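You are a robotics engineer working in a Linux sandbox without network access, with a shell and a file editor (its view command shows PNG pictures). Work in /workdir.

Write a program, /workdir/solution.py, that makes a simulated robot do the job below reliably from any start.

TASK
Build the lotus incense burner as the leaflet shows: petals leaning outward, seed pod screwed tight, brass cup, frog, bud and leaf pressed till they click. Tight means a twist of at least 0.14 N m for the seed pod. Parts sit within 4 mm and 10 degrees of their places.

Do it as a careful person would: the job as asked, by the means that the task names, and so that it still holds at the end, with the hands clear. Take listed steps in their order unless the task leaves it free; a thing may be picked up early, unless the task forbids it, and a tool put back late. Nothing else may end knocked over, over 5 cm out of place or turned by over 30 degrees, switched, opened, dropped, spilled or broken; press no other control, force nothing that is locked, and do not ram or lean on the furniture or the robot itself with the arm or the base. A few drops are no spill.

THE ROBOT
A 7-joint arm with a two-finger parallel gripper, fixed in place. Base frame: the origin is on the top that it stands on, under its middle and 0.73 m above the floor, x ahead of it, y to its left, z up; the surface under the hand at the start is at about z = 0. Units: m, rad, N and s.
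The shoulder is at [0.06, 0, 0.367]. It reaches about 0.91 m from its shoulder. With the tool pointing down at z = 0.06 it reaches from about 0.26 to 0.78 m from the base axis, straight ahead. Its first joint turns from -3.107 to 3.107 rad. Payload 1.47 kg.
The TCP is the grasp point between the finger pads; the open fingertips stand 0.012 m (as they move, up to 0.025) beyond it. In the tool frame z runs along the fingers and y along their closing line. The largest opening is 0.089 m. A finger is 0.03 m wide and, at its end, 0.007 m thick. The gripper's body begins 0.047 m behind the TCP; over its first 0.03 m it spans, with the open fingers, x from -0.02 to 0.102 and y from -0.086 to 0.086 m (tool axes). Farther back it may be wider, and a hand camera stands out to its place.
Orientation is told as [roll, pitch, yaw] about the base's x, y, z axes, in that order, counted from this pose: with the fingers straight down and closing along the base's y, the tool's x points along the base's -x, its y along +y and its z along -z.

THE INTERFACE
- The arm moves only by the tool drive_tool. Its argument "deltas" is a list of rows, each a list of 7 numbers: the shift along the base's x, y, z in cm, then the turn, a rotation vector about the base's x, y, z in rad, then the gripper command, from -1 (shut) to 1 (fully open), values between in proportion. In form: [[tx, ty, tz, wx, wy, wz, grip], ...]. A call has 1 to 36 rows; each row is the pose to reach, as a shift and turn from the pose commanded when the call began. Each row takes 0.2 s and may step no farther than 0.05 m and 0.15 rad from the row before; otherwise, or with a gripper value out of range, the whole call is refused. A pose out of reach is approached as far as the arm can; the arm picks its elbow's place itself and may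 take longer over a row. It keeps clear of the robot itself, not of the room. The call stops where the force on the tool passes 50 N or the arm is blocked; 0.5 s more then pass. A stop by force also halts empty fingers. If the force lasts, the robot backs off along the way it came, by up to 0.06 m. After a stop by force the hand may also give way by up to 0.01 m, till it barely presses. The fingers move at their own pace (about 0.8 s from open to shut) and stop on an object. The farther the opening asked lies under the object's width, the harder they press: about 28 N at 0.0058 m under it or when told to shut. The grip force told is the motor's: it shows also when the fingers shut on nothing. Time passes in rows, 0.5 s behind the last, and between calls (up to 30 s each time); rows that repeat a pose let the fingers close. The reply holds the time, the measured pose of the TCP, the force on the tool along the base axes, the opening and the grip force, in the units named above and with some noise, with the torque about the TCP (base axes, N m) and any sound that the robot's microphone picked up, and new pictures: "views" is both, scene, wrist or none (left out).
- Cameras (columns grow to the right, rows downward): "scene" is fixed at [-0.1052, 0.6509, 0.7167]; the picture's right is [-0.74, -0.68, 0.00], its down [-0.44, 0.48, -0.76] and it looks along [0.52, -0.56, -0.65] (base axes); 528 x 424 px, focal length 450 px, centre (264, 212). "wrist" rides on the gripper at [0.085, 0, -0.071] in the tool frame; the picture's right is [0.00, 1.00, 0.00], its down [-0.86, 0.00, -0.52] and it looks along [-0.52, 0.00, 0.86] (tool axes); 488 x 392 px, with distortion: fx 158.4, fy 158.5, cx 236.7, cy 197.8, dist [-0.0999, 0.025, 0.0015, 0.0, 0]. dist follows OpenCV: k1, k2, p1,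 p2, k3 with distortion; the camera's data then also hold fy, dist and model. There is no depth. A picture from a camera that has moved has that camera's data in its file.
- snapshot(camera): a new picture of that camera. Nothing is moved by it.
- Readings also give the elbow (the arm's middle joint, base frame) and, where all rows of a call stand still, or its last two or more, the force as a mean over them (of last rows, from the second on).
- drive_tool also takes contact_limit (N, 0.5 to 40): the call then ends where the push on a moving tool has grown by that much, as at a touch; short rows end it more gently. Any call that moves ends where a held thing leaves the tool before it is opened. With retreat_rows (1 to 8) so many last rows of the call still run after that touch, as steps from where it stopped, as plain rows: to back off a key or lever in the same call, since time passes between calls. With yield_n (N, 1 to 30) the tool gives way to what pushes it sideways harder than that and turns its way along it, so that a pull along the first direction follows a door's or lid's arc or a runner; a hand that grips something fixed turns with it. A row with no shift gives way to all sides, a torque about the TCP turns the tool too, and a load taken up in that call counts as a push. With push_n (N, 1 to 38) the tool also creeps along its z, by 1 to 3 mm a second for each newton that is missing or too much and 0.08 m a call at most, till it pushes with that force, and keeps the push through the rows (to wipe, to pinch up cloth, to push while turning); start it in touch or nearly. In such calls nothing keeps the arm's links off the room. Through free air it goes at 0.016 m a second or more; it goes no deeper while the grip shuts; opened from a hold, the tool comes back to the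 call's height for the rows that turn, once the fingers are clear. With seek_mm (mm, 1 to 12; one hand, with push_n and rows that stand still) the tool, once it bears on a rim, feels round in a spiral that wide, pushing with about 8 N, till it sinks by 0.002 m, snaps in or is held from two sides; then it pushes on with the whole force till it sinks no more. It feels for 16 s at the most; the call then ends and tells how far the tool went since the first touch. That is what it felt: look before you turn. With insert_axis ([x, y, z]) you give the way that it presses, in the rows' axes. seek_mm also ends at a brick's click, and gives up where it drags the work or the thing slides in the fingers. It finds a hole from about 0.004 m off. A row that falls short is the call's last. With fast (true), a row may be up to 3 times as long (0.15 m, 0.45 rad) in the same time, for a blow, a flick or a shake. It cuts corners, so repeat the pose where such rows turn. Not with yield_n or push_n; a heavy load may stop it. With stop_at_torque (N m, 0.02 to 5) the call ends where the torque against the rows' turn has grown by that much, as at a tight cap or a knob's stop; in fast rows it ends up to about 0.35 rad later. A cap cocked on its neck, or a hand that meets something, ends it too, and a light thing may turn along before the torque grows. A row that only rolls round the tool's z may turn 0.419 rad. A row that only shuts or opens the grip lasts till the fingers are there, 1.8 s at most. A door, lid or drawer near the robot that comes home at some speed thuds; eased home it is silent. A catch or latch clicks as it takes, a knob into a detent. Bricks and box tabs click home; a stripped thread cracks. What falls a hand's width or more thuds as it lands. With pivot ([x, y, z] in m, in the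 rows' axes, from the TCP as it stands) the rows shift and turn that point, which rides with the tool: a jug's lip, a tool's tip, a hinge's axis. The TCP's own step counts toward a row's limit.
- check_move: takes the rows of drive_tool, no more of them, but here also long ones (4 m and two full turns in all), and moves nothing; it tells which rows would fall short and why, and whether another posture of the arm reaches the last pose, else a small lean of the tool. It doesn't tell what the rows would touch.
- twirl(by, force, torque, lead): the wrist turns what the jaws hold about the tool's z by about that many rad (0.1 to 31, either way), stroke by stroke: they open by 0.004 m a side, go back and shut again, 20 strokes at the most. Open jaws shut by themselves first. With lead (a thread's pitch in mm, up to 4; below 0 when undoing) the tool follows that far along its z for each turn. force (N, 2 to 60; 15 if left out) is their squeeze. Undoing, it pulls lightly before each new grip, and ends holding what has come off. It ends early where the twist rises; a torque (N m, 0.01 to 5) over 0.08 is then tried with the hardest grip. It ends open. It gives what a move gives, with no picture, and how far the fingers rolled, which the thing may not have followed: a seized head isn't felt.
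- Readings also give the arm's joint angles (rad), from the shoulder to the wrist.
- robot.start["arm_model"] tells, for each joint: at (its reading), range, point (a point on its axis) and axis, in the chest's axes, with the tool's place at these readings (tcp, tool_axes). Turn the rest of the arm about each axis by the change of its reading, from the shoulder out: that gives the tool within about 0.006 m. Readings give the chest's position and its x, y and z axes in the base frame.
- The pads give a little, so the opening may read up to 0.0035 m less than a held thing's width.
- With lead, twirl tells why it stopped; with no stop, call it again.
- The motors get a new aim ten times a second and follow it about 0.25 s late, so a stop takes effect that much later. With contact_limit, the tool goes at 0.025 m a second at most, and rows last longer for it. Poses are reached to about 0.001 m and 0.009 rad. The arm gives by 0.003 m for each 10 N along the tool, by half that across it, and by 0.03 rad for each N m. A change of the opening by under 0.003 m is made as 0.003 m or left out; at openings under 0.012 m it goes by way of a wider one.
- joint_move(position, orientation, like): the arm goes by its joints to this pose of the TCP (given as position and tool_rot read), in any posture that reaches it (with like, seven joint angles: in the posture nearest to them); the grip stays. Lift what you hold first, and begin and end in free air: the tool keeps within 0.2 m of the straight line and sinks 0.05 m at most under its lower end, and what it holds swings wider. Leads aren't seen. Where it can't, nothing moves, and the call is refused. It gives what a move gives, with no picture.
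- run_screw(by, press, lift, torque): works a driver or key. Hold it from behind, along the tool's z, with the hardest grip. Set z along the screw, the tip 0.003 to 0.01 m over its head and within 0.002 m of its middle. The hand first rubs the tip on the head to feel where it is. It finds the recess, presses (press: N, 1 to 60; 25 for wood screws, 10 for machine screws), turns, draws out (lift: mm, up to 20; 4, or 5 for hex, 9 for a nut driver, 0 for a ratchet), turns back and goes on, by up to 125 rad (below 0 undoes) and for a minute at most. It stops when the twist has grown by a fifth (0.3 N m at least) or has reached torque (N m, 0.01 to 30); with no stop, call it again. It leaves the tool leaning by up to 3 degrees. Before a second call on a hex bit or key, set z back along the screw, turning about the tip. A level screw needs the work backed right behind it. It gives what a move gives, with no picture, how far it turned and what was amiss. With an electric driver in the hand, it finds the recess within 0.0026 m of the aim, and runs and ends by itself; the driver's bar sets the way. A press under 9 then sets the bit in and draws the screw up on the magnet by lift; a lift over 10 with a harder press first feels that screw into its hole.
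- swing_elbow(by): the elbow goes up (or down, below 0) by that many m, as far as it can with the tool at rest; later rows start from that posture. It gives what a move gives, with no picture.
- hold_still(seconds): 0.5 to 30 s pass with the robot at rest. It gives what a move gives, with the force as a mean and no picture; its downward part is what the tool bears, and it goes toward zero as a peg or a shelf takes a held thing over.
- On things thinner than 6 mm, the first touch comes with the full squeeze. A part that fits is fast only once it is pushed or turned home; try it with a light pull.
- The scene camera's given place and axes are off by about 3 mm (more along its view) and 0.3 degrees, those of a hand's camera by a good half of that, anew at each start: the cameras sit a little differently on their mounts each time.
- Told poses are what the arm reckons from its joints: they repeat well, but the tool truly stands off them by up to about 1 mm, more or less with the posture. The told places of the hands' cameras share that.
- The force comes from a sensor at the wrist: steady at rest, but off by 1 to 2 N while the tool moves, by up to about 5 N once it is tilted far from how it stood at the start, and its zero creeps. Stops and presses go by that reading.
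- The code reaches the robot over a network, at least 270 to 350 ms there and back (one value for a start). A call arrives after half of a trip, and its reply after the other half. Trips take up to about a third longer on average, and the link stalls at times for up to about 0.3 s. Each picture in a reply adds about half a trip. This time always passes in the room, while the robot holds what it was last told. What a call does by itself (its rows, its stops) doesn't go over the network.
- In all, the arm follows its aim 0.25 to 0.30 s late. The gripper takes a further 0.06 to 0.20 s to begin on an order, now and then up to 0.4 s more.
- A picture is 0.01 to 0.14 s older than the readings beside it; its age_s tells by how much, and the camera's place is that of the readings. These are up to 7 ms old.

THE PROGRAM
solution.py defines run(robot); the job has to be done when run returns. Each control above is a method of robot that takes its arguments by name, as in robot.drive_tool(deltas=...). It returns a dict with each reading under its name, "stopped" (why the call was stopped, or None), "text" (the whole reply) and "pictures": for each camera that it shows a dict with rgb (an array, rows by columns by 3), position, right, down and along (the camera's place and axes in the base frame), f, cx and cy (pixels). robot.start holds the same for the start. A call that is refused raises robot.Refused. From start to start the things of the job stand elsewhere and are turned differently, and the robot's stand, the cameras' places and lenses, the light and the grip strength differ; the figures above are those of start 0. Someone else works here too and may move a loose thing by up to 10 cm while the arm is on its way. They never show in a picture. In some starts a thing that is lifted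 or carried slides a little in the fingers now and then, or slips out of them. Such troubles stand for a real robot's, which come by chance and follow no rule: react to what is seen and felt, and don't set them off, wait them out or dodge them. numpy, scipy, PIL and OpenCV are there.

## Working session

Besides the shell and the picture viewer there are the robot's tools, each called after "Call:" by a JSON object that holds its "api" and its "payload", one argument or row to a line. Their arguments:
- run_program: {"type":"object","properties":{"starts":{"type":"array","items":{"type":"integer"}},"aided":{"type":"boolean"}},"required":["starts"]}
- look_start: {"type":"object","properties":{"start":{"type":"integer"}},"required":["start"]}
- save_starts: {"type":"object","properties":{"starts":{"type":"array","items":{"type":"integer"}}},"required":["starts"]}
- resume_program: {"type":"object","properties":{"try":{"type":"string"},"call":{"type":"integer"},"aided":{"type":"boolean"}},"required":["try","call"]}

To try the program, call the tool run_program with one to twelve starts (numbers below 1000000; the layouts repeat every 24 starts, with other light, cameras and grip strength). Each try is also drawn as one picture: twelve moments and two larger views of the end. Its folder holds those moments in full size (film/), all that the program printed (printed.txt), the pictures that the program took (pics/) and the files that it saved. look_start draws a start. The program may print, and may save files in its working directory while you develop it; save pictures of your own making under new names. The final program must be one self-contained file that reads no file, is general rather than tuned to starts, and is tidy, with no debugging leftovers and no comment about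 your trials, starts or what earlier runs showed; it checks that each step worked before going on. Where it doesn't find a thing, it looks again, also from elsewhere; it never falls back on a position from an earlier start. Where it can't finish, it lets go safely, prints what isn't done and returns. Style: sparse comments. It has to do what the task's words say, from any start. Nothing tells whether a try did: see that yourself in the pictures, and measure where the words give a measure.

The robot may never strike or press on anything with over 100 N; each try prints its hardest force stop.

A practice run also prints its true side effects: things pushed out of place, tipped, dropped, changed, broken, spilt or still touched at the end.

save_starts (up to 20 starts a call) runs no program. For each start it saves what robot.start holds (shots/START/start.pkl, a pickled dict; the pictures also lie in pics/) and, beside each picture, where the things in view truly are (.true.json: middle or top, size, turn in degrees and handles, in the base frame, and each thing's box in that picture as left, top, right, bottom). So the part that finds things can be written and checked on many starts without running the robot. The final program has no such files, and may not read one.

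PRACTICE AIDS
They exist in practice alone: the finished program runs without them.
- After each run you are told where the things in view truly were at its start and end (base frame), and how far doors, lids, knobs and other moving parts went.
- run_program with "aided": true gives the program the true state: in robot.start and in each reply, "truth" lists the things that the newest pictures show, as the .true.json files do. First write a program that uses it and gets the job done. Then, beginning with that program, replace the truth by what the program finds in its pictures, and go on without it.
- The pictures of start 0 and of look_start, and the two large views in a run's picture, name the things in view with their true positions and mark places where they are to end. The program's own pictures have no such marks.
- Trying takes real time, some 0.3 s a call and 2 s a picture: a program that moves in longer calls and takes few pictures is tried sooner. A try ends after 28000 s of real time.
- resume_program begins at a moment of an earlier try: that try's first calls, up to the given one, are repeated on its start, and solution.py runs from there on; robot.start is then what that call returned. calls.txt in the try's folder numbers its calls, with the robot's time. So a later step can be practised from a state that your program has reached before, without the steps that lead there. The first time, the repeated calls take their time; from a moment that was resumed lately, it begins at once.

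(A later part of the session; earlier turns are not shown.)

```bash
cd /workdir && cat src/80_skills.py src/90_run.py
```

```text
# ---------------------------------------------------------------- handling

class Held:
    """A part in the fingers, with its pose as the camera and as the tool have it."""

    def __init__(self, part, grips):
        self.part, self.grips = part, grips
        self.in_camera = self.in_tool = self.support = self.planned = None


class Worker:
    def __init__(self, robot):
        self.robot, self.hand = robot, Hand(robot)
        self.scout = Scout(self.hand)
        self.world, self.held, self.tool = self.scout.world, None, None

    def confirm(self, part, hold, views):
        """Checks in the last of the views that the part is still there; tells how far its hold has shifted."""
        before, doubt = part.T, spread(part.T, 1.5 * MM, 1 * MM, 0.04, 0.06)
        seen = self.world.refine(part.kind, before, doubt, views[-1:], (4, 3, 2), part)
        if seen.merit < 0.35 and seen.support < 0.45:
            raise Setback(f'the {part.kind.name} has moved')
        part.T = self.world.refine(part.kind, before, doubt, views, (3, 2, 1.5), part).T
        return shift(put(part.T, hold) - put(before, hold))

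    def go(self, goal, speed, limit=5.0, **options):
        """A move on which nothing is to be touched."""
        reply = self.hand.move(goal, speed, contact_limit=limit, **options)
        self.check_grip()
        if gap(self.hand.at, goal)[0] > 3 * MM:
            raise Setback('the hand met something' if reply['stopped'] else 'the arm fell short')
        return reply

    def has_slipped(self):
        return self.held and self.hand.width < max(self.held.grips.width - 9 * MM, 4 * MM)

    def check_grip(self):
        if self.has_slipped():
            raise Setback(f'the {self.held.part.kind.name} slipped out')

    def approach(self, part, hold, views, T, posture, opening):
        """Takes the hand to just before T, watching the part on the way; returns T as the part then lies."""
        hand, scout = self.hand, self.scout
        raised, back = lead_in(T)
        hand.travel(raised, posture, scout.clutter.space())
        if not hand.can_move(back, T):
            raise Setback('the grip is out of reach')
        hand.grip(opening)
        views.append(scout.picture())
        T = self.confirm(part, hold, views) @ T
        views.append(scout.picture(self.go(lead_in(T)[1], 0.025, views='wrist')))
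        return self.confirm(part, hold, views) @ T

    def pick(self, part, plan, views):
        hand, scout, grips = self.hand, self.scout, plan.grips
        self.come_down(self.approach(part, grips.hold, views, *plan.take, grips.wide), grips)
        views.append(scout.picture())
        self.confirm(part, grips.hold, views)
        held = Held(part, grips)
        held.in_camera, held.in_tool = inv(views[-1].T) @ part.T, inv(hand.at) @ part.T
        hand.grip(max(grips.width - 12 * MM, 0))
        if abs(hand.width - grips.width + 0.7 * MM) > 3 * MM:
            self.let_go(grips.wide - hand.width)
            raise Setback(f'the fingers did not close on the {part.kind.name}')
        self.held, hand.load = held, put(held.in_tool, thinned(part.kind.shape.hull, 12 * MM))
        self.go(shift(0.022 * (part.T[:3, 2] if tilt_of(part.T) < 0.15 else UP)) @ hand.aim, 0.025, 15)
        self.see_held(scout.picture(hand.move(shift(0.04 * UP) @ hand.aim, 0.05, views='wrist')))

    def come_down(self, T, grips):
        """Goes to the grip; fingertips that have to get near the ground feel for it first."""
        hand = self.hand
        corners = put(T, grips.taking.corners)
        floor = (corners[:, 2] - self.world.ground(corners)).min()
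        self.go(shift(max(3.5 * MM - floor, 0) * UP) @ T, 0.02, 3)
        if floor < 2.5 * MM:
            stopped = hand.move(shift(-(floor + 4 * MM) * UP) @ T, 0.004, contact_limit=2)['stopped']
            growth = (fingertip(grips.width) - fingertip(hand.width)) * -T[2, 2]
            hand.move(shift((max(floor, 0.2 * MM) + growth) * UP) @ hand.at if stopped else T)

    def drag(self, part, views, T, posture, pull):
        """Draws a lying part along the top under the shut fingertips."""
        hand = self.hand
        T = self.approach(part, part.kind.heart, views, T, posture, 0)
        self.go(shift(6 * MM * UP) @ T, 0.02, 3)
        if hand.move(shift(-0.012 * UP) @ T, 0.005, contact_limit=3)['stopped']:
            hand.drive(hand.line(shift(pull) @ hand.aim, 0.02), push_n=4, contact_limit=8)
            part.T, hand.aim = shift((hand.at - T)[:3, 3] * LEVEL) @ part.T, hand.at
        hand.move(lead_in(hand.aim)[0], 0.05)

    def see_held(self, view):
        """Measures the held part, which may have slid or swung between the pads."""
        self.check_grip()
        held, part, hand = self.held, self.held.part, self.hand

        def measure(T, sizes, reaches):
            axes = np.kron(np.eye(2), T[:3, :3].T @ hand.at[:3, :3])
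            axes[:3] += np.cross(held.grips.hold, np.eye(3)).T @ axes[3:]
            return self.world.refine(part.kind, T, axes @ np.diag(np.square(sizes)) @ axes.T, [view], reaches, part)

        T, fresh = view.T @ held.in_camera, held.support is None
        loose = np.array([1 * MM, 1.5 * MM, 1 * MM, 0.05, 0.06, 0.05])
        seen = measure(T, loose, (5, 3, 2, 1.5)) if fresh else measure(T, loose * (0.5, 0.2, 0.5, 0.2, 0.5, 0.2), (3, 2, 1.5))
        if seen.support < (0.6 if fresh else 0.85 * held.support):
            hold, axes = put(T, held.grips.hold), hand.at[:3, :3]
            slides = lattice((0, -5 * MM, 5 * MM), [0], (0, -4 * MM, 4 * MM, 8 * MM)) @ axes.T
            tries = [measure(shift(slide) @ about(hold, swing * axes[:, 1]) @ T, 2 * loose, (6, 4, 3, 2))
                     for slide in slides for swing in (0, -0.3, 0.3)]
            best = max(tries, key=lambda other: other.support - 10 * norm(put(other.T, held.grips.hold) - hold))
            if best.support > max(seen.support + 0.12, 0.5):
                seen, fresh = best, True
        part.T, held.in_tool = seen.T, inv(hand.at) @ seen.T
        hand.load = put(held.in_tool, thinned(part.kind.shape.hull, 12 * MM))
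        if fresh or gap(seen.T, T)[1] > 2.5 * DEG:
            held.in_camera, held.support = inv(view.T) @ seen.T, seen.support

    def observe(self, site, reply=None, wide=False):
        """Measures held part and fixture in one picture; tells how high the part is over its seat."""
        held, view = self.held, self.scout.picture(reply)
        self.see_held(view)
        if site.fixture and not self.scout.see_fixture(site.fixture, [view], wide) and wide:
            self.scout.find_again(site.fixture)
            raise Setback('the dish or rack is not where it was')
        off = norm(put(held.in_tool, [(0, 0, 0), held.grips.hold]) - held.planned, axis=1)
        if site.fixture and (off > (9 * MM + 0.1 * norm(held.grips.hold), 5 * MM)).any():
            raise Setback(f'the {held.part.kind.name} slid in the fingers')
        return put(inv(site.T), held.part.T[:3, 3])[2]

    def steer(self, goal):
        """The tool pose that takes the held part to the goal; a round part keeps its spin."""
        part = self.held.part
        if part.kind.round:
            goal = goal @ yawed(rotvec(inv(goal) @ part.T)[2])
        return goal @ inv(part.T) @ self.hand.aim

    def bring(self, site, tool, posture):
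        """Carries the held part to just over the site."""
        hand, held = self.hand, self.held
        held.planned = put(inv(tool) @ site.T, [(0, 0, 0), held.grips.hold])
        hand.travel(shift(0.08 * UP) @ tool, posture, self.scout.clutter.space(held.part))
        self.observe(site, wide=True)
        if not hand.can_move(self.steer(site.T)):
            raise Setback('the place is out of reach')
        for height, speed in ((0.022, 0.025), (0.004, 0.02))[:2 if site.fixture else 1]:
            self.observe(site, self.go(self.steer(shift((site.depth + height) * UP) @ site.T), speed, views='wrist'))

    def push(self, site, far, force):
        """Pushes the held part toward its seat, up to that force; tells how high it is then."""
        goal = shift(-(far + 0.45 * MM * force) * site.T[:3, 2]) @ self.hand.aim
        return self.observe(site, self.hand.move(goal, 0.005, contact_limit=force, views='wrist'))

    def insert(self, site, is_in):
        """Lowers the held part into the opening, trying round about where it meets the rim."""
        hand, axis = self.hand, site.T[:3, 2]
        across = unit(hand.at[:3, 1] * LEVEL)
        for attempt in range(16):
            x, y, _ = polar(2.4 * attempt, np.sqrt(max(attempt - 2, 0)) * MM)
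            aside = 0.7 * x * np.cross(UP, across) + 0.4 * y * across
            hand.move(self.steer(shift(aside + (site.depth + 2.5 * MM) * axis) @ site.T), 0.02)
            height = self.push(site, site.depth + 3 * MM, 3)
            for force, entered in ((5, 0.7 * MM), (9, 3 * MM)):
                while height < site.depth - entered:
                    before, height = height, self.push(site, max(height, 0) + 1 * MM, force)
                    if height > before - 0.7 * MM:
                        break
                if is_in(inv(site.T) @ self.held.part.T):
                    return
            lift = shift(max(site.depth + 3 * MM - height, 2 * MM) * axis)
            self.observe(site, hand.move(lift @ hand.aim, 0.02, contact_limit=12, views='wrist'))
        raise Setback(f'the {self.held.part.kind.name} does not go in')

    def reach_down(self, planner, views, point, opening, lean):
        """Takes the fingertips to just before a point of the planner's part; returns the tool pose there."""
        reach = planner.reach_down(put(planner.part.T, point), opening, lean, -8 * MM * UP)
        if reach is None:
            raise Setback(f'no way down to the {planner.kind.name}')
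        self.tool = reach[0]
        return self.approach(planner.part, point, views, *reach, opening)

    def screw(self, planner, views):
        """Turns the pod tight on its stud."""
        hand = self.hand
        T = self.reach_down(planner, views, 24 * MM * UP, planner.grips.wide, 0)
        self.go(shift((self.world.dish.T - T)[:3, 3] * LEVEL) @ T, 0.02, 3)
        try:
            for _ in range(5):
                reply = hand.call(self.robot.twirl, by=9, force=20, torque=TWIST, lead=2)
                hand.aim, hand.opening = hand.at, hand.width
                if 'torque asked for' in reply['text']:
                    return
            raise Setback('the seed pod does not come tight')
        finally:
            self.let_go(6 * MM)

    def press(self, planner, views):
        """Presses a part with the shut fingertips till it clicks."""
        hand, part = self.hand, planner.part
        points = part.kind.shape.points
        top = points[norm(points * LEVEL, axis=1) < 0.01, 2].max() * UP
        T = self.reach_down(planner, views, top, 0, 30 * (part.kind is not CUP))
        self.go(shift((5 * MM + 0.015 * np.sin(np.pi - tilt_of(T))) * UP) @ T, 0.02, 3)
        hand.move(shift(-0.01 * UP) @ T, 0.005, contact_limit=3)
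        leaning = part.T[:3, :3] @ top * LEVEL
        if norm(leaning) > 3 * MM:
            hand.move(shift(-leaning - 1 * MM * UP) @ hand.aim, 0.008, contact_limit=10)
        for force in (14, 26, 40):
            if hand.clicks == planner.step.clicks:
                hand.move(shift(-(8 + 0.4 * force) * MM * UP) @ hand.aim, 0.005, contact_limit=force)
        hand.move(shift(0.015 * UP) @ hand.aim, 0.02)
        hand.move(lead_in(hand.aim)[0], 0.05)
        if hand.clicks == planner.step.clicks:
            raise Setback(f'the {part.kind.name} does not click')

    def let_go(self, spare):
        """Opens the fingers and draws back; returns the view from there."""
        hand = self.hand
        self.held, hand.load = None, np.zeros((0, 3))
        hand.grip(min(max(hand.opening, hand.width + spare), WIDEST))
        hand.move(hand.aim @ shift(0, 0, -0.03), 0.025)
        return self.scout.picture(hand.move(shift(0.04 * UP) @ hand.aim @ shift(0, 0, -0.02), views='wrist'))

    def lay_down(self, goal):
        hand, held = self.hand, self.held
        hand.move(shift(6 * MM * UP) @ goal, 0.02, contact_limit=3)
        hand.move(shift(-4 * MM * UP) @ goal, 0.005, contact_limit=2.5)
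        held.part.T = hand.at @ held.in_tool
        return self.let_go(8 * MM)


# ---------------------------------------------------------------- the job

TWIST = 0.19
# Kind, seats in the dish, depth of the fit, fall from the fingers, greatest lean of the hand, what makes it fast.
STEPS = ((POD, [shift(0, 0, 41 * MM)], 14, 0, 10, Worker.screw),
         (CUP, [shift(0, 0, 76 * MM)], 6, 0, 25, Worker.press),
         (PINK_PETAL, PINK_SEATS, 13, 0, 70, None),
         (WHITE_PETAL, WHITE_SEATS, 13, 0, 70, None),
         (FROG, [shift(np.multiply((*PEG, 10.5), MM)) @ yawed(np.pi)], 9.5, 0, 33, Worker.press),
         (BUD, [shift(np.multiply((*PINK_SOCKET, 12), MM))], 13, 0, 33, Worker.press),
         (LEAF, [shift(np.multiply((*GREEN_SOCKET, 12), MM))], 13, 0, 33, Worker.press),
         (CONE, [shift(0, 0, 79 * MM)], 9.5, 6.5, 33, None))


def is_sunk(T):
    return T[2, 3] < 3 * MM


class Step:
    """One step of the leaflet; sites are the seats that are still empty, clicks those heard before it."""

    def __init__(self, dish, clicks, kind, seats, depth, fall, lean, fasten):
        self.kind, self.clicks, self.lean, self.fasten = kind, clicks, lean * DEG, fasten
        self.sites = [Site(dish, seat, depth * MM, fall * MM) for seat in seats]
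        self.grips = [Grips(kind, *hold) for hold in kind.holds]
        self.loose = {POD: 7, CUP: 7, FROG: 7.5, BUD: 10, LEAF: 10}.get(kind, 3) * MM

    def is_in(self, T):
        """Whether a held part, at that pose against its site, may be let go."""
        return T[2, 3] < self.loose and (self.kind is not CUP or norm(T[:2, 3]) < 0.7 * MM)

    def site_at(self, T):
        """The empty site at which a part in that pose sits, or is ready to be made fast."""
        for site in self.sites if T is not None else []:
            off = inv(site.home) @ T
            if (norm(off[:2, 3]) < 2.5 * MM and -3 * MM < off[2, 3] < self.loose + bool(self.fasten) * MM
                    and tilt_of(off) < (18 if self.fasten else 8) * DEG
                    and (self.kind.round or abs(heading(off[:3, 0])) < 7 * DEG)):
                return site
        return None


class Job(Worker):
    def choose(self, step):
        """The handiest part for the step."""
        world = self.world
        if len(world.loose(step.kind)) < len(step.sites):
            try:
                self.scout.search_for(step.kind)
            except Setback:
                if not world.loose(step.kind):
                    raise
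        return min(world.loose(step.kind),
                   key=lambda p: (not step.site_at(p.T), p.troubles, p.merit < 0.6, tilt_of(p.T) > 0.2, -p.merit))

    def take(self, step):
        """Picks up a part and returns the plan for it, unless it has to be freed first or is at its site already."""
        part = self.choose(step)
        part.troubles += 1
        views = self.scout.inspect(part)
        planner, site = Planner(self.scout.clutter, step, part, self.hand.q), step.site_at(part.T)
        if site and (part.troubles % 4 or step.kind is POD):
            if step.fasten and self.hand.clicks == step.clicks:
                step.fasten(self, planner, views)
            return self.tick(step, part, site)
        plan = planner.plan()
        if plan is None or plan.cost > 9:
            if any(other.troubles < part.troubles for other in self.world.loose(step.kind)):
                return None
            drag = (plan is None or plan.cost > 20) and tilt_of(part.T) > 0.2 and planner.drag()
            if drag:
                self.tool = drag[0]
                return self.drag(part, views, *drag)
        if plan is None:
            raise Setback(f'no grip on the {part.kind.name}')
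        self.tool = plan.take[0]
        self.pick(part, plan, views)
        return plan

    def tick(self, step, part, site):
        part.site, part.T = site, site.home
        step.sites.remove(site)

    def advance(self, step):
        """Takes one part one move on toward the dish."""
        world, scout, self.tool = self.world, self.scout, None
        if self.held:
            self.see_held(scout.picture())
            plan = Planner(scout.clutter, step, self.held.part, self.hand.q).replan(self.held.grips, self.held.in_tool)
            if plan is None:
                return self.put_aside(step)
        else:
            plan = self.take(step)
            if plan is None:
                return
        part, site, self.tool = self.held.part, plan.site, plan.leave[0]
        self.bring(site, *plan.leave)
        if site.fixture is None:
            self.lay_down(self.steer(site.T))
            return self.find_fallen(part)
        final = site.fixture is world.dish
        self.insert(site, step.is_in if final else is_sunk)
        part.T, part.troubles = part.T if final and step.fasten else site.home, 0 if final else part.troubles - 1
        view = self.let_go((4.5 if final else 8) * MM)
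        if not final:
            part.site = site
        elif not step.fasten and step.site_at(scout.measure(part, site, [view])) is site:
            self.tick(step, part, site)

    def find_fallen(self, part):
        self.world.parts.remove(part)
        self.scout.search_for(part.kind, part.heart)

    def put_aside(self, step):
        """Sets the held part down on a free spot, whichever way up it is."""
        hand, held, scout = self.hand, self.held, self.scout
        space = scout.clutter.space(held.part)
        spots = Planner(scout.clutter, step, held.part, hand.q).spots(3)
        T = (shift(spots)[..., None, :, :] @ yawed(np.arange(0, 360, 30) * DEG)).reshape(-1, 4, 4) @ frame(TOOL_DOWN, (0, 0, 0))
        T = shift((max(hand.load[:, 2].max(), fingertip(hand.width)) + 0.08) * UP) @ T
        q, cost = space.postures(T, hand.q)
        hand.travel(T[cost.argmin()], q[cost.argmin()], space)
        self.lay_down(shift(-0.08 * UP) @ hand.aim)
        self.find_fallen(held.part)

    def recover(self):
        """Gets the hand clear, and looks for a part that has slipped out."""
        hand, held = self.hand, self.held
        hand.aim = hand.at
        if self.has_slipped():
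            held.part.T, self.held, hand.load = hand.at @ held.in_tool, None, np.zeros((0, 3))
            hand.move(shift(0.05 * UP) @ hand.aim @ shift(0, 0, -0.02), 0.04)
            return self.find_fallen(held.part)
        self.world.snags += [] if self.tool is None else [self.tool]
        if hand.at[2, 3] < 0.2:
            hand.move(hand.aim @ shift(0, 0, 0 if held else -0.03), 0.03)
            hand.move(shift(0.06 * UP) @ hand.aim, 0.03)

    def build(self):
        self.scout.survey()
        for row in STEPS:
            step = Step(self.world.dish, self.hand.clicks, *row)
            for _ in range(14 + 8 * len(step.sites)):
                try:
                    self.advance(step)
                except Setback as setback:
                    print(f'{step.kind.name}: {setback}')
                    with suppress(Setback):
                        self.recover()
                if not step.sites:
                    break
            else:
                raise Setback(f'the {step.kind.name} and the steps after it')


def run(robot):
    try:
        Job(robot).build()
    except Setback as setback:
        print(f'Not done: {setback}.')
```

```bash
cd /workdir && cat dev/build.sh dev/trace.py dev/e_late.py dev/env.py dev/l.sh dev/sub.py; cat dev/e_close.py; ls runs
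```

```text
#!/bin/bash
# no arg: final program; "t": traced program; other args: traced + tails
cd /workdir
if [ -z "$1" ]; then cat src/*.py > solution.py; else shift; cat src/*.py dev/dbg.py dev/trace.py "$@" > solution.py; fi
python -m py_compile solution.py && rm -rf __pycache__
def _trace():
    import traceback,resource
    n=[0]; LOG=open('log.txt','w'); OBS={}
    def log(*a): print(*a,file=LOG,flush=True)
    globals()['log']=log
    def wrap(cls,name,after=None,before=None,say=False):
        f=getattr(cls,name)
        def g(self,*a,**k):
            if before: before(self,*a,**k)
            try: r=f(self,*a,**k)
            except Setback as e:
                if say: log(f'! #{n[0]-1} c{calls[0]}',name,e)
                raise
            if after: after(self,r,*a,**k)
            return r
        setattr(cls,name,g)
    pic0=Scout.picture; calls=[0]
    def pic(self,reply=None):
        reply=reply or self.hand.drive([self.hand.aim],views='wrist'); v=pic0(self,reply); v.n=n[0]; W=self.world
        keep(reply,f'{n[0]:03d}',light=self.lens.light,corr=self.lens.correction); n[0]+=1; return v
    Scout.picture=pic
    def state(S,tag):
        W=S.world; pickle.dump(dict(light=S.lens.light,corr=S.lens.correction,dish=W.dish.T,racks=[(r.shape is PINK_RACK,r.T) for r in W.racks],leaflet=W.leaflet,wall=W.wall,q=S.hand.q,snags=W.snags,haunts=W.haunts,
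            parts=[(p.kind.name,p.T,W.is_built_in(p) and p.site.seat) for p in W.parts],clutter=S.clutter.points.astype('f2')),open(f'{tag}.state','wb'))
    def I(v,k=1000): return ','.join(f'{x*k:.0f}' for x in v)
    def F(v,k=1000): return ','.join(f'{x*k:.1f}' for x in v)
    def desc(T): return f'{I(T[:3,3])} t{tilt_of(T)/DEG:.0f} y{heading(T[:3,0])/DEG:.0f}'
    wrap(Scout,'survey',lambda S,r:(keep(S.hand.robot.start,'start'),state(S,'survey'),log('survey',S.hand.reply['t'],len(S.world.racks),' '.join(p.kind.name[:2]+f'{p.merit*100:.0f}/{tilt_of(p.T)/DEG:.0f}' for p in S.world.parts))))
    wrap(Scout,'inspect',lambda S,r,p:(state(S,f'{n[0]:03d}'),log(f'#{n[0]} c{calls[0]} t{S.hand.reply["t"]:.0f} {p.kind.name} {desc(p.T)} m{p.merit:.2f} v{len(r)}')))
    wrap(Scout,'update',lambda S,r,p,v:r or log(f'! #{n[0]-1} forgot {p.kind.name} {desc(p.T)}'))
    wrap(Scout,'search_for',lambda S,r,k,near=None:log(f'  found #{n[0]-1}',desc(S.world.parts[-1].T),f'm{S.world.parts[-1].merit:.2f}'),say=True)
    def planned(P,r,*a):
        if r is None: log('! no plan',f'{time.process_time()-P.t0:.0f}s'); return
        L=inv(r.site.T)@r.leave[0]
        log(f'  {"re"*bool(a)}plan {r.cost:.1f}','dish' if r.site.fixture is P.world.dish else 'rack' if r.site.fixture else 'spot',desc(r.site.T),'lean',r.take and f'{180-tilt_of(r.take[0])/DEG:.0f}',f'{180-tilt_of(r.leave[0])/DEG:.0f} pad',I(put(inv(L),r.grips.hold)),'tab'*int(r.grips.hold[2]<0),'out' if L[0,0]>0 else 'in',f'{time.process_time()-P.t0:.0f}s')
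    for nm in('plan','replan'): wrap(Planner,nm,planned,lambda P,*a:setattr(P,'t0',time.process_time()))
    wrap(Planner,'drag',lambda P,r:log('! drag',r and I(r[2])))
    wrap(Worker,'confirm',lambda K,r,p,h,v:log(f'  confirm #{v[-1].n}',F(r[:3,3])) if norm(r[:3,3])>.001 else 0)
    wrap(Worker,'pick',lambda K,r,p,pl,v:log(f'  held #{n[0]-1} w{K.hand.width*1000:.1f} s{K.held.support:.2f}',F(put(K.held.in_tool,pl.grips.hold)),I(rotvec(K.held.in_tool@inv(K.was)),1/DEG)),lambda K,p,pl,v:setattr(K,'was',inv(pl.take[0])@p.T))
    def observed(K,r,site,*a,**k):
        p=K.held.part; R=inv(site.T)@p.T; low=(0,0,0) if p.kind.spins else (0,0,-TAB)
        OBS[n[0]-1]=(p.kind.name,p.T,site.T); pickle.dump(OBS,open('obs.pkl','wb'))
        log(f'   #{n[0]-1} h{r*1000:.1f}',F(put(R,low)[:2]),'r',F(rotvec(R)[:2 if p.kind.round else 3],1/DEG),f's{K.ss*100:.0f} f{K.fs*100:.0f} F',I(K.hand.force,1),f'L{K.lim}' if K.hand.reply['stopped'] else '')
    wrap(Worker,'observe',observed); wrap(Worker,'push',before=lambda K,s,f,force:setattr(Worker,'lim',force))
    fit0=fit; last=[0]
    def fit1(shape,*a,**k):
        r=fit0(shape,*a,**k); last[0]=r
        if shape in(HUB,PINK_RACK,WHITE_RACK): Worker.fs=r[2]
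        else: Worker.ss=r[2]
        return r
    globals()['fit']=fit1; Worker.fs=Worker.ss=Worker.lim=0
    def seated(S,r,p,site,v):
        R=inv(site.home)@last[0][0]; log(f'  seated #{n[0]-1} s{last[0][2]:.2f}',F(R[:3,3]),'r',F(rotvec(R),1/DEG))
    wrap(Scout,'measure',seated)
    def ticked(J,r,st,p,site): log(f'TICK {p.kind.name} #{n[0]-1} c{calls[0]} t{J.hand.reply["t"]:.0f}')
    wrap(Job,'tick',ticked)
    def reached(K,T,P,v,*a):
        R=inv(P.step.sites[0].home)@P.part.T; log(f'  down #{n[0]-1} lean {180-tilt_of(T)/DEG:.0f} part',F(R[:3,3]),'r',F(rotvec(R),1/DEG))
    wrap(Worker,'reach_down',reached)
    def driven(H,r,path,**k):
        if H.opening==0 and H.width<.002 and k.get('contact_limit') and r['stopped']: log('    press',k['contact_limit'],F(H.at[:3,3]-fingertip(0)*UP),'F',I(H.force,1))
    wrap(Hand,'drive',driven)
    def noted(H,r,reply):
        calls[0]+=1
        x=[l[:130] for l in extra(reply) if l and not l.startswith(('stopped in row','mean force','picture','wrist','scene','pics','age','strokes'))]
        if x and H.__dict__.get('aim') is not None: log('    ',*x)
    wrap(Hand,'note',noted); wrap(Hand,'can_move',lambda *a:calls.__setitem__(0,calls[0]+1))
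    for nm in('advance','recover'): wrap(Job,nm,say=True)
    b0=Job.build
    def build(J):
        try: b0(J); log('DONE')
        except Setback: raise
        except Exception: log('! '+traceback.format_exc()); print(traceback.format_exc()[-300:])
        finally: log('end',J.hand.reply['t'],f'cpu {time.process_time():.0f} mem {resource.getrusage(0).ru_maxrss//1024}'); J.scout.clutter and state(J.scout,'end')
    Job.build=build
    globals()['print']=lambda *a,**k:__import__('builtins').print(*a,**k) if k or not ': ' in str(a[0]) or 'Not' in str(a[0]) or 'Error' in str(a[0]) else None
_trace()
STEPS = STEPS[:2] + STEPS[4:]
import glob,os,sys
os.chdir('/workdir')
exec(compile(''.join(open(f).read() for f in sorted(glob.glob('src/*.py')))+open('dev/dbg.py').read(),'src','exec'))
def grid(ims,c):
    ims=list(ims)
    while len(ims)%c: ims.append(np.zeros_like(ims[0]))
    return np.vstack([np.hstack(ims[i:i+c]) for i in range(0,len(ims),c)])
def show(ims,c,name='a'): cv2.imwrite(f'view/{name}.png',grid(ims,c)[:,:,::-1])
RUNS=sorted(glob.glob('runs/01[23]_start*'))
def dataset(d):
    lens=Lens(); recs=[load(f) for f in sorted(glob.glob(d+'/[0-9]*.rec'))]
    V=[View(r['pictures']['wrist'],lens,r['grip_width']) for r in recs]
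    sv=[v for v,r in zip(V,recs) if 'target' not in r]; lens.light=table_colour(sv)
    near={}
    for v,r in zip(V,recs):
        if 'target' in r: near.setdefault((r['target']['name'],tuple(r['target']['centre'])),(r['target'],[]))[1].append(v)
    return lens,sv,list(near.values()),pickle.load(open(d+'/truth.pkl','rb'))
def truth_poses(t):
    K=KINDS[t['name']]; c=np.array(t['centre']); S=K.shape
    if 'petal' in t['name']: Rs=[yawed(t['yaw']*DEG)@pitched(t['tilt']*DEG)] if t['tilt']<100 else [yawed((t['yaw']+a)*DEG)@pitched(-t['tilt']*DEG) for a in range(0,360,10)]
    elif K is FROG: Rs=[yawed((t['yaw']-90)*DEG)]
    else: Rs=[yawed(a*DEG)@pitched(t['tilt']*DEG) for a in (range(0,360,10) if t['tilt']>10 else [0])]
    return K,[shift(c)@R@shift(-S.centre) for R in Rs]
BYNAME={K.name:K for K in KINDS.values()}
def heightmap(W,pts,k=400):
    im=np.zeros((int(.9*k),int(1.5*k),3),'u1'); F=inv(shift(W.dish.T[:3,3])@yawed(heading(W.wall[:3,0])))
    def px(p): q=put(F,p); return np.c_[(.75-q[:,1])*k,(.45-q[:,0])*k].astype(int)
    pts=pts[np.argsort(pts[:,2])]
    cols=cv2.applyColorMap(np.clip(pts[:,2:]/.17*255,0,255).astype('u1'),cv2.COLORMAP_JET)[:,0,::-1]
    for p,c in zip(px(pts),cols): cv2.circle(im,tuple(map(int,p)),2,tuple(map(int,c)),-1)
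    for sh,T in W.covers()+[(f.shape,f.T) for f in [W.dish,*W.racks]]+[(LEAFLET,W.leaflet),(PLATE,np.eye(4))]:
        cv2.polylines(im,[cv2.convexHull(px(put(T,sh.hull)).astype('i4'))],True,(255,255,255))
    cv2.circle(im,tuple(map(int,px(W.chain.foot[None])[0])),int(.066*k),(255,0,255))
    return im
def state(d,tag='survey'):
    s=pickle.load(open(f'{d}/{tag}.state','rb')); lens=Lens(); lens.light,lens.correction=s['light'],s['corr']
    W=World(Chain(load(d+'/start.rec')),lens); W.dish=Fixture(DISH,HUB,s['dish']); W.leaflet,W.wall=s['leaflet'],s['wall']; lens.board=W.leaflet@pitched(28.5*DEG)
    W.racks=[Fixture(*[PINK_RACK if p else WHITE_RACK]*2,T) for p,T in s['racks']]
    for n,T,seat in s['parts']:
        p=Part(BYNAME[n],T,.8,.8); W.parts.append(p)
        if seat is not False: p.site=Site(W.dish,seat,0)
    W.haunts=s.get('haunts') or [p.heart for p in W.parts if p.kind is not CUP]
    K=Clutter(W); K.points=s['clutter'].astype(float); W.q=s['q']
    return W,K
def view(d,n,lens):
    r=load(f'{d}/{int(n):03d}.rec'); v=View(r['pictures']['wrist'],lens,r['grip_width']); v.r=r
    v.tool=frame(Rotation.from_euler('xyz',r['tool_rot']).as_matrix()@TOOL_DOWN,r['position']); return v
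def surveyed(d):
    """World, survey views and true hearts of any run with a survey"""
    if os.path.exists(d+'/survey.state'):
        W,K=state(d); n=int(sorted(glob.glob(d+'/[0-9]*.state')+['z/015.x'])[0].split('/')[-1][:3])-2
        return W,[view(d,i,W.lens) for i in range(n)],{p.kind:p.heart for p in W.parts[::-1]}
    lens,V,near,truth=dataset(d); w=pickle.load(open(d+'/world.pkl','rb')); lens.correction=w[4]
    W=World(Chain(load(d+'/start.rec')),lens); W.dish=Fixture(DISH,HUB,w[0]); W.leaflet,W.wall=w[2],w[3]; lens.board=W.leaflet@pitched(28.5*DEG)
    W.racks=[Fixture(*[PINK_RACK if put(inv(W.leaflet),T[:3,3])[1]<0 else WHITE_RACK]*2,T) for T in w[1]]
    W.parts=[Part(BYNAME[x[0]],x[1],.8,.8) for x in w[5]]
    W.haunts=[p.heart for p in W.parts if p.kind is not CUP]
    return W,V,{KINDS[t['name']]:np.array(t['centre']) for t in truth if t['name'] in KINDS}
#!/bin/bash
# l.sh 019/31 [from-pattern] [lines]: log without the observation lines
awk '!/^   #/ && !/fingers rolled: 9/' runs/${1/\//_start}/log.txt | awk -v p="${2:-.}" '$0~p{f=1} f' | head -${3:-70} | cut -c1-${W:-120}
def sub(p,*pairs):
    p='/workdir/'+p; s=open(p).read()
    for a,b in zip(pairs[::2],pairs[1::2]):
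        assert s.count(a)==1,(p,a,s.count(a)); s=s.replace(a,b)
    open(p,'w').write(s)
def cut(p,a,b,new):
    p='/workdir/'+p; s=open(p).read(); assert s.count(a)==1,(a,s.count(a)); i=s.index(a); j=s.index(b,i) if b else len(s)
    open(p,'w').write(s[:i]+new+s[j:])

def run(robot):
    job = Job(robot); S = job.scout; S.survey(); W = job.world
    for kind, rings in ((FROG, ((0.13, 0.11), (0.11, 0.15), (0.07, 0.18))), (LEAF, ((0.14, 0.11),)), (CUP, ((0.11, 0.15),))):
        part = W.loose(kind)[0]; space = S.clutter.space()
        for k, (radius, height) in enumerate(rings):
            for a in np.arange(0, 360, 30 if kind is FROG else 60) + 10 * k:
                v = S.look(part.heart, part.heart + polar(a * DEG, radius, height), space)
                if v: log('V', kind.name, v[0].n, a)
    print([(t['name'], t['centre'], t['yaw']) for t in robot.drive_tool(deltas=job.hand.rows([job.hand.aim]), views='both').get('truth', []) if 'frog' in t['name']])
002_start1
004_start0
005_start0
006_start10
007_start10
008_start10
009_start10
010_start10
011_start10
012_start24
012_start25
013_start26
013_start28
013_start30
013_start31
013_start33
013_start35
013_start37
013_start38
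013_start41
013_start43
013_start44
013_start47
014_start30
015_start30
016_start30
017_start30
017_start31
018_start30
018_start31
018_start33
019_start30
019_start31
019_start33
019_start34
020_start30
021_start30
022_start30
023_start30
024_start33
024_start43
```

View /workdir/view/leaflet.png

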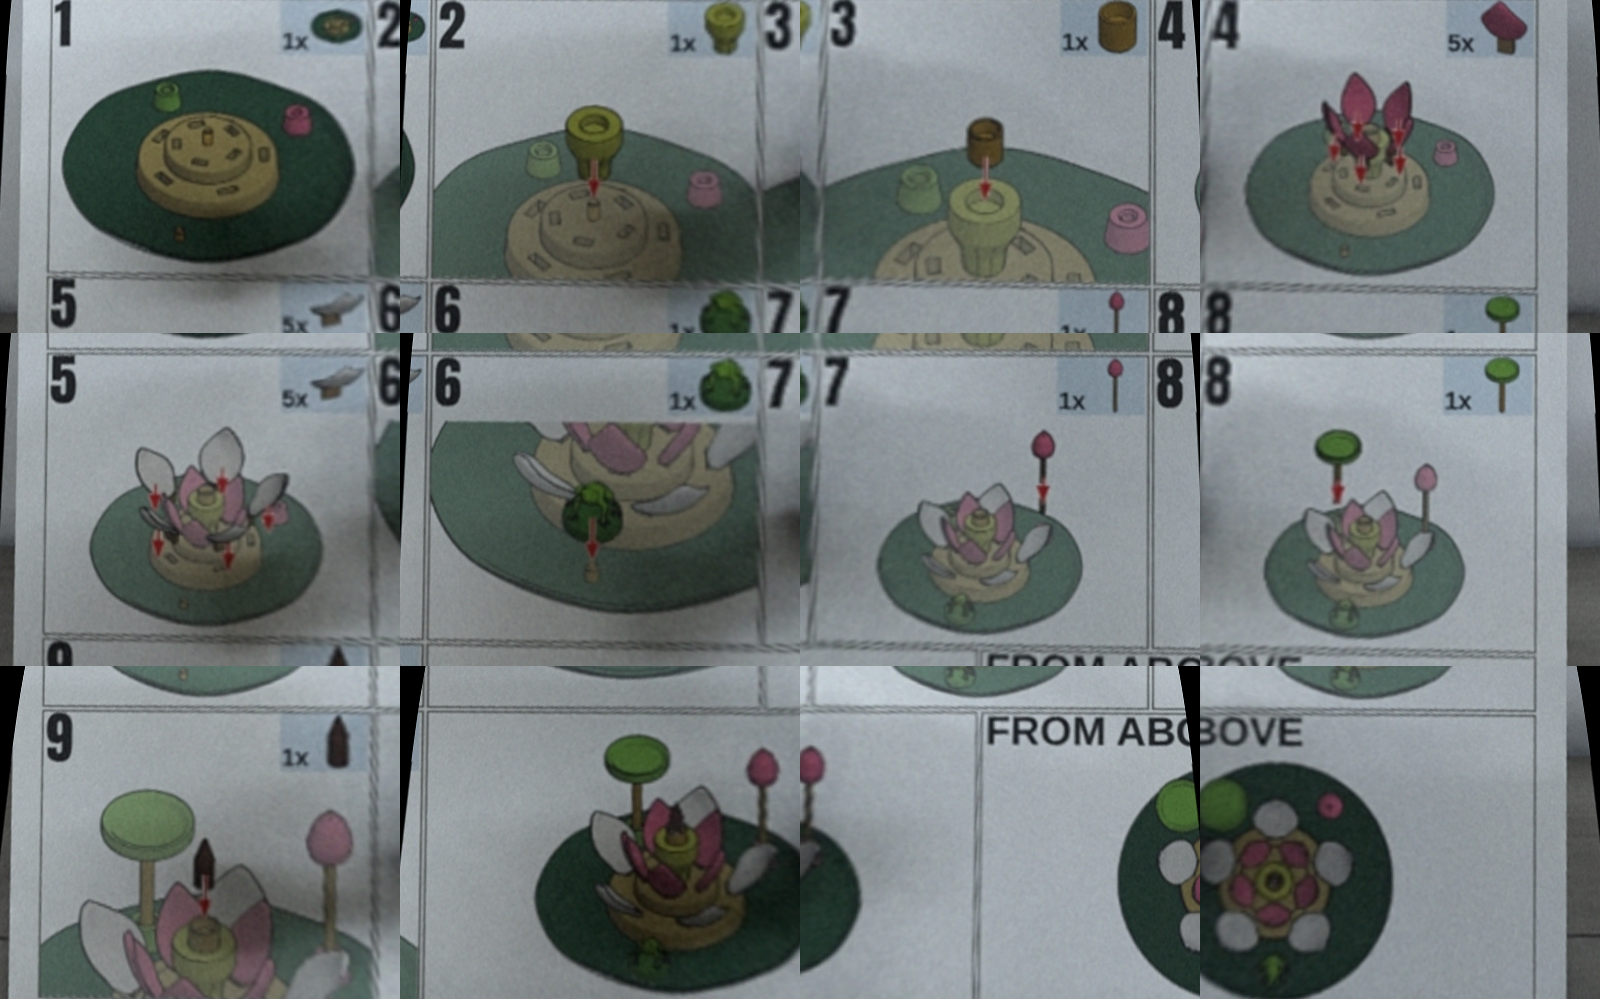

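```bash
cd /workdir && ls -t dev/e_*.py | head; cat dev/e_tight.py 2>/dev/null || cat $(ls -t dev/e_*.py | sed -n 2p); cat dev/dbg.py; tail -30 runs/023_start30/log.txt | cut -c1-170
```

```text
dev/e_close.py
dev/e_screw.py
dev/e_late.py
dev/e_peck.py
dev/e_collect.py

def run(robot):
    hand = Hand(robot)
    hand.opening = hand.width
    def say(tag):
        r = hand.reply
        print(tag, r['t'], round(r['position'][2]*1000,1), round(r['tool_rot'][2], 3), 'F', r['contact_force'], 'T', r['torque'], [x for x in extra(r)])
    hand.grip(0.02); say('grip')
    hand.drive([shift(-3 * MM * UP) @ hand.aim] * 4); say('down')
    for k in range(3):
        hand.drive([hand.aim] * 3); say('rest')
    for k in range(14):
        r = hand.drive([hand.aim @ yawed(0.01 if k < 10 else 0.03)] * 4); say('turn')
    hand.grip(0.05); say('open')
import pickle, time
np.set_printoptions(precision=2, suppress=True, linewidth=170)
def extra(r): return [l[:230] for l in r['text'].split('\n') if not l.startswith(('t:','position','tool_rot','contact_f','torque','grip_w','grasp_f','joint','elbow','chest','truth'))]
def brief(tag,r): print(tag,'p',r['position'],'F',r['contact_force'],'T',r['torque'],'w',r['grip_width'],extra(r))
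def keep(r,name,**kw):
    d={k:v for k,v in r.items() if k not in('text','pictures')}; d.update(kw)
    d['pictures']={c:{**p,'rgb':cv2.imencode('.png',p['rgb'])[1]} for c,p in r['pictures'].items()}
    pickle.dump(d,open(name+'.rec','wb'))
def load(f):
    d=pickle.load(open(f,'rb'))
    for p in d['pictures'].values():
        if p['rgb'].ndim<3: p['rgb']=cv2.imdecode(p['rgb'],1)
    return d
KINDS={'small pink petal':PINK_PETAL,'large white petal':WHITE_PETAL,'seed pod':POD,'brass incense cup':CUP,'incense cone':CONE,'burner frog':FROG,'lotus bud':BUD,'lotus leaf':LEAF}
def overlay(v,sets,N=260,pad=8):
    allp=np.vstack([s[0] for s in sets]); lo=np.maximum(allp.min(0)-pad,0); hi=np.minimum(allp.max(0)+pad,v.rgb.shape[1::-1])
    c=(lo+hi)/2; half=max((hi-lo).max()/2,10); k=N/(2*half)
    M=np.array([[k,0,N/2-k*c[0]],[0,k,N/2-k*c[1]]])
    im=cv2.warpAffine(np.clip(v.rgb*(125/v.lens.light),0,255).astype('u1'),M,(N,N),flags=cv2.INTER_CUBIC)
    for uv,col in sets:
        for p in uv@M[:,:2].T+M[:,2]: cv2.circle(im,tuple(int(round(x*16)) for x in np.clip(p,-1e4,1e4)),14,col,-1,cv2.LINE_AA,4)
    return im
def over(v,shape,T,N=260,text='',pad=8):
    P=shape.outline(v,T)[0]
    im=overlay(v,[(v.pixels(put(T,P if len(P) else shape.points[::9])),(255,0,0))],N,pad); cv2.putText(im,text,(2,12),0,.42,(255,255,0),1); return imtail: cannot open 'runs/023_start30/log.txt' for reading: No such file or directory
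```

```bash
cd /workdir && cut -c1-200 runs/023_start30/printed.txt | head -30; cut -c1-220 runs/022_start30/printed.txt | head -12; grep -h -A3 "fingers rolled" runs/019_start3[03]/log.txt | cut -c1-260 | head -24
```

```text
grip 256.5 91.2 0.993 F [-2.1, 1.7, 1.1] T [0.06, 0.03, -0.01] ['mean force: [-1.57, 1.13, 0.92]']
down 258.2 91.0 0.993 F [-11.8, 8.8, 32.9] T [0.08, 0.29, -0.02] ['mean force: [-11.67, 8.55, 32.5]']
rest 259.7 90.9 0.993 F [-12.2, 8.8, 33.6] T [0.05, 0.34, 0.01] ['mean force: [-11.84, 8.81, 33.23]']
rest 261.2 90.9 0.993 F [-11.7, 8.8, 33.3] T [0.08, 0.29, -0.06] ['mean force: [-11.7, 8.77, 32.85]']
rest 262.7 90.8 0.991 F [-12.0, 8.5, 33.6] T [0.09, 0.29, -0.05] ['mean force: [-11.43, 8.59, 32.03]']
turn 264.4 90.7 0.984 F [-11.3, 7.6, 28.8] T [0.07, 0.18, 0.01] ['mean force: [-9.86, 6.94, 25.67]']
turn 266.1 90.5 0.977 F [-10.5, 7.1, 28.2] T [0.06, 0.37, 0.15] ['mean force: [-9.82, 7.01, 25.65]']
turn 267.8 90.3 0.967 F [-10.7, 7.7, 26.5] T [0.05, 0.1, -0.05] ['mean force: [-9.77, 6.55, 24.73]']
turn 269.4 90.2 0.956 F [-11.3, 7.1, 29.5] T [0.07, 0.29, 0.17] ['mean force: [-10.39, 7.02, 26.11]']
turn 271.1 90.1 0.949 F [-8.2, 5.6, 21.1] T [0.04, 0.35, 0.14] ['mean force: [-9.67, 6.37, 23.89]']
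turn 272.8 90.0 0.941 F [-8.6, 6.2, 21.8] T [0.12, 0.32, 0.14] ['mean force: [-10.22, 6.73, 26.08]']
turn 274.5 90.0 0.937 F [-7.6, 3.8, 15.9] T [0.01, 0.14, 0.39] ['mean force: [-8.03, 3.71, 16.26]']
turn 276.2 90.0 0.934 F [-7.2, 2.5, 14.4] T [0.14, 0.12, 0.52] ['mean force: [-6.44, 2.09, 11.49]']
turn 277.9 90.1 0.927 F [-6.6, 2.3, 13.5] T [0.1, 0.15, 0.6] ['mean force: [-6.09, 2.11, 10.92]']
turn 279.6 90.0 0.913 F [-6.6, 1.8, 11.9] T [-0.04, 0.09, 0.58] ['mean force: [-6.67, 2.09, 11.04]']
turn 281.3 89.9 0.887 F [-3.3, 0.5, 4.5] T [-0.04, -0.08, 0.6] ['mean force: [-3.95, 1.21, 7.36]']
turn 283.1 89.7 0.85 F [-0.1, -0.5, 2.9] T [0.07, -0.02, 0.68] ['mean force: [-1.4, 0.38, 4.45]']
turn 284.9 89.7 0.822 F [-0.5, 2.7, 8.4] T [0.08, -0.08, 0.49] ['mean force: [0.19, 1.28, 4.87]']
turn 286.6 89.6 0.794 F [-1.5, 1.3, 6.5] T [-0.01, -0.07, 0.78] ['mean force: [-1.21, 1.21, 6.83]']
open 289.1 89.6 0.794 F [0.0, 0.2, -0.3] T [-0.03, -0.01, 0.0] ['mean force: [0.23, 0.17, -0.06]']
grip 256.5 0.993 F [-2.1, 1.7, 1.1] T -0.01 []
turn 258.0 0.986 F [-6.7, 3.6, 11.0] T 0.09 []
turn 259.5 0.982 F [-5.1, 3.0, 8.1] T 0.11 []
turn 261.0 0.967 F [-6.6, 2.2, 7.8] T 0.16 []
turn 262.5 0.96 F [-4.0, 1.8, 1.0] T 0.0 []
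turn 264.0 0.951 F [-6.8, 2.3, 7.8] T 0.11 []
turn 265.7 0.936 F [-2.0, 0.6, -0.1] T 0.2 []
turn 267.2 0.93 F [-4.0, 4.2, 2.5] T 0.11 []
turn 268.6 0.918 F [-1.2, 0.6, 0.2] T 0.3 []
turn 270.1 0.91 F [-3.7, 1.4, -0.2] T 0.31 []
turn 271.9 0.894 F [-5.1, 2.2, 1.5] T -0.07 []
turn 273.4 0.887 F [-2.3, 1.5, -0.1] T 0.14 []
     fingers rolled: 9.006
     fingers rolled: 9.006
     fingers rolled: 1.047 stopped: the twist at the wrist rose to the torque asked for
TICK seed pod #30 c72 t260
#33 c76 t269 brass cup -93,-421,-0 t0 y-25 m0.79 v2
  plan 0.7 dish 292,-191,76 t0 y-49 lean 7 8 pad 0,-0,23  out 1s
--
     fingers rolled: 9.006
     fingers rolled: 9.006
     fingers rolled: 0.524 stopped: the twist at the wrist rose to the torque asked for
TICK seed pod #30 c72 t252
#33 c77 t262 brass cup 445,-363,-1 t1 y-119 m0.50 v2
  plan 0.8 dish 268,40,76 t0 y-4 lean 23 23 pad 8,0,23  out 1s
```

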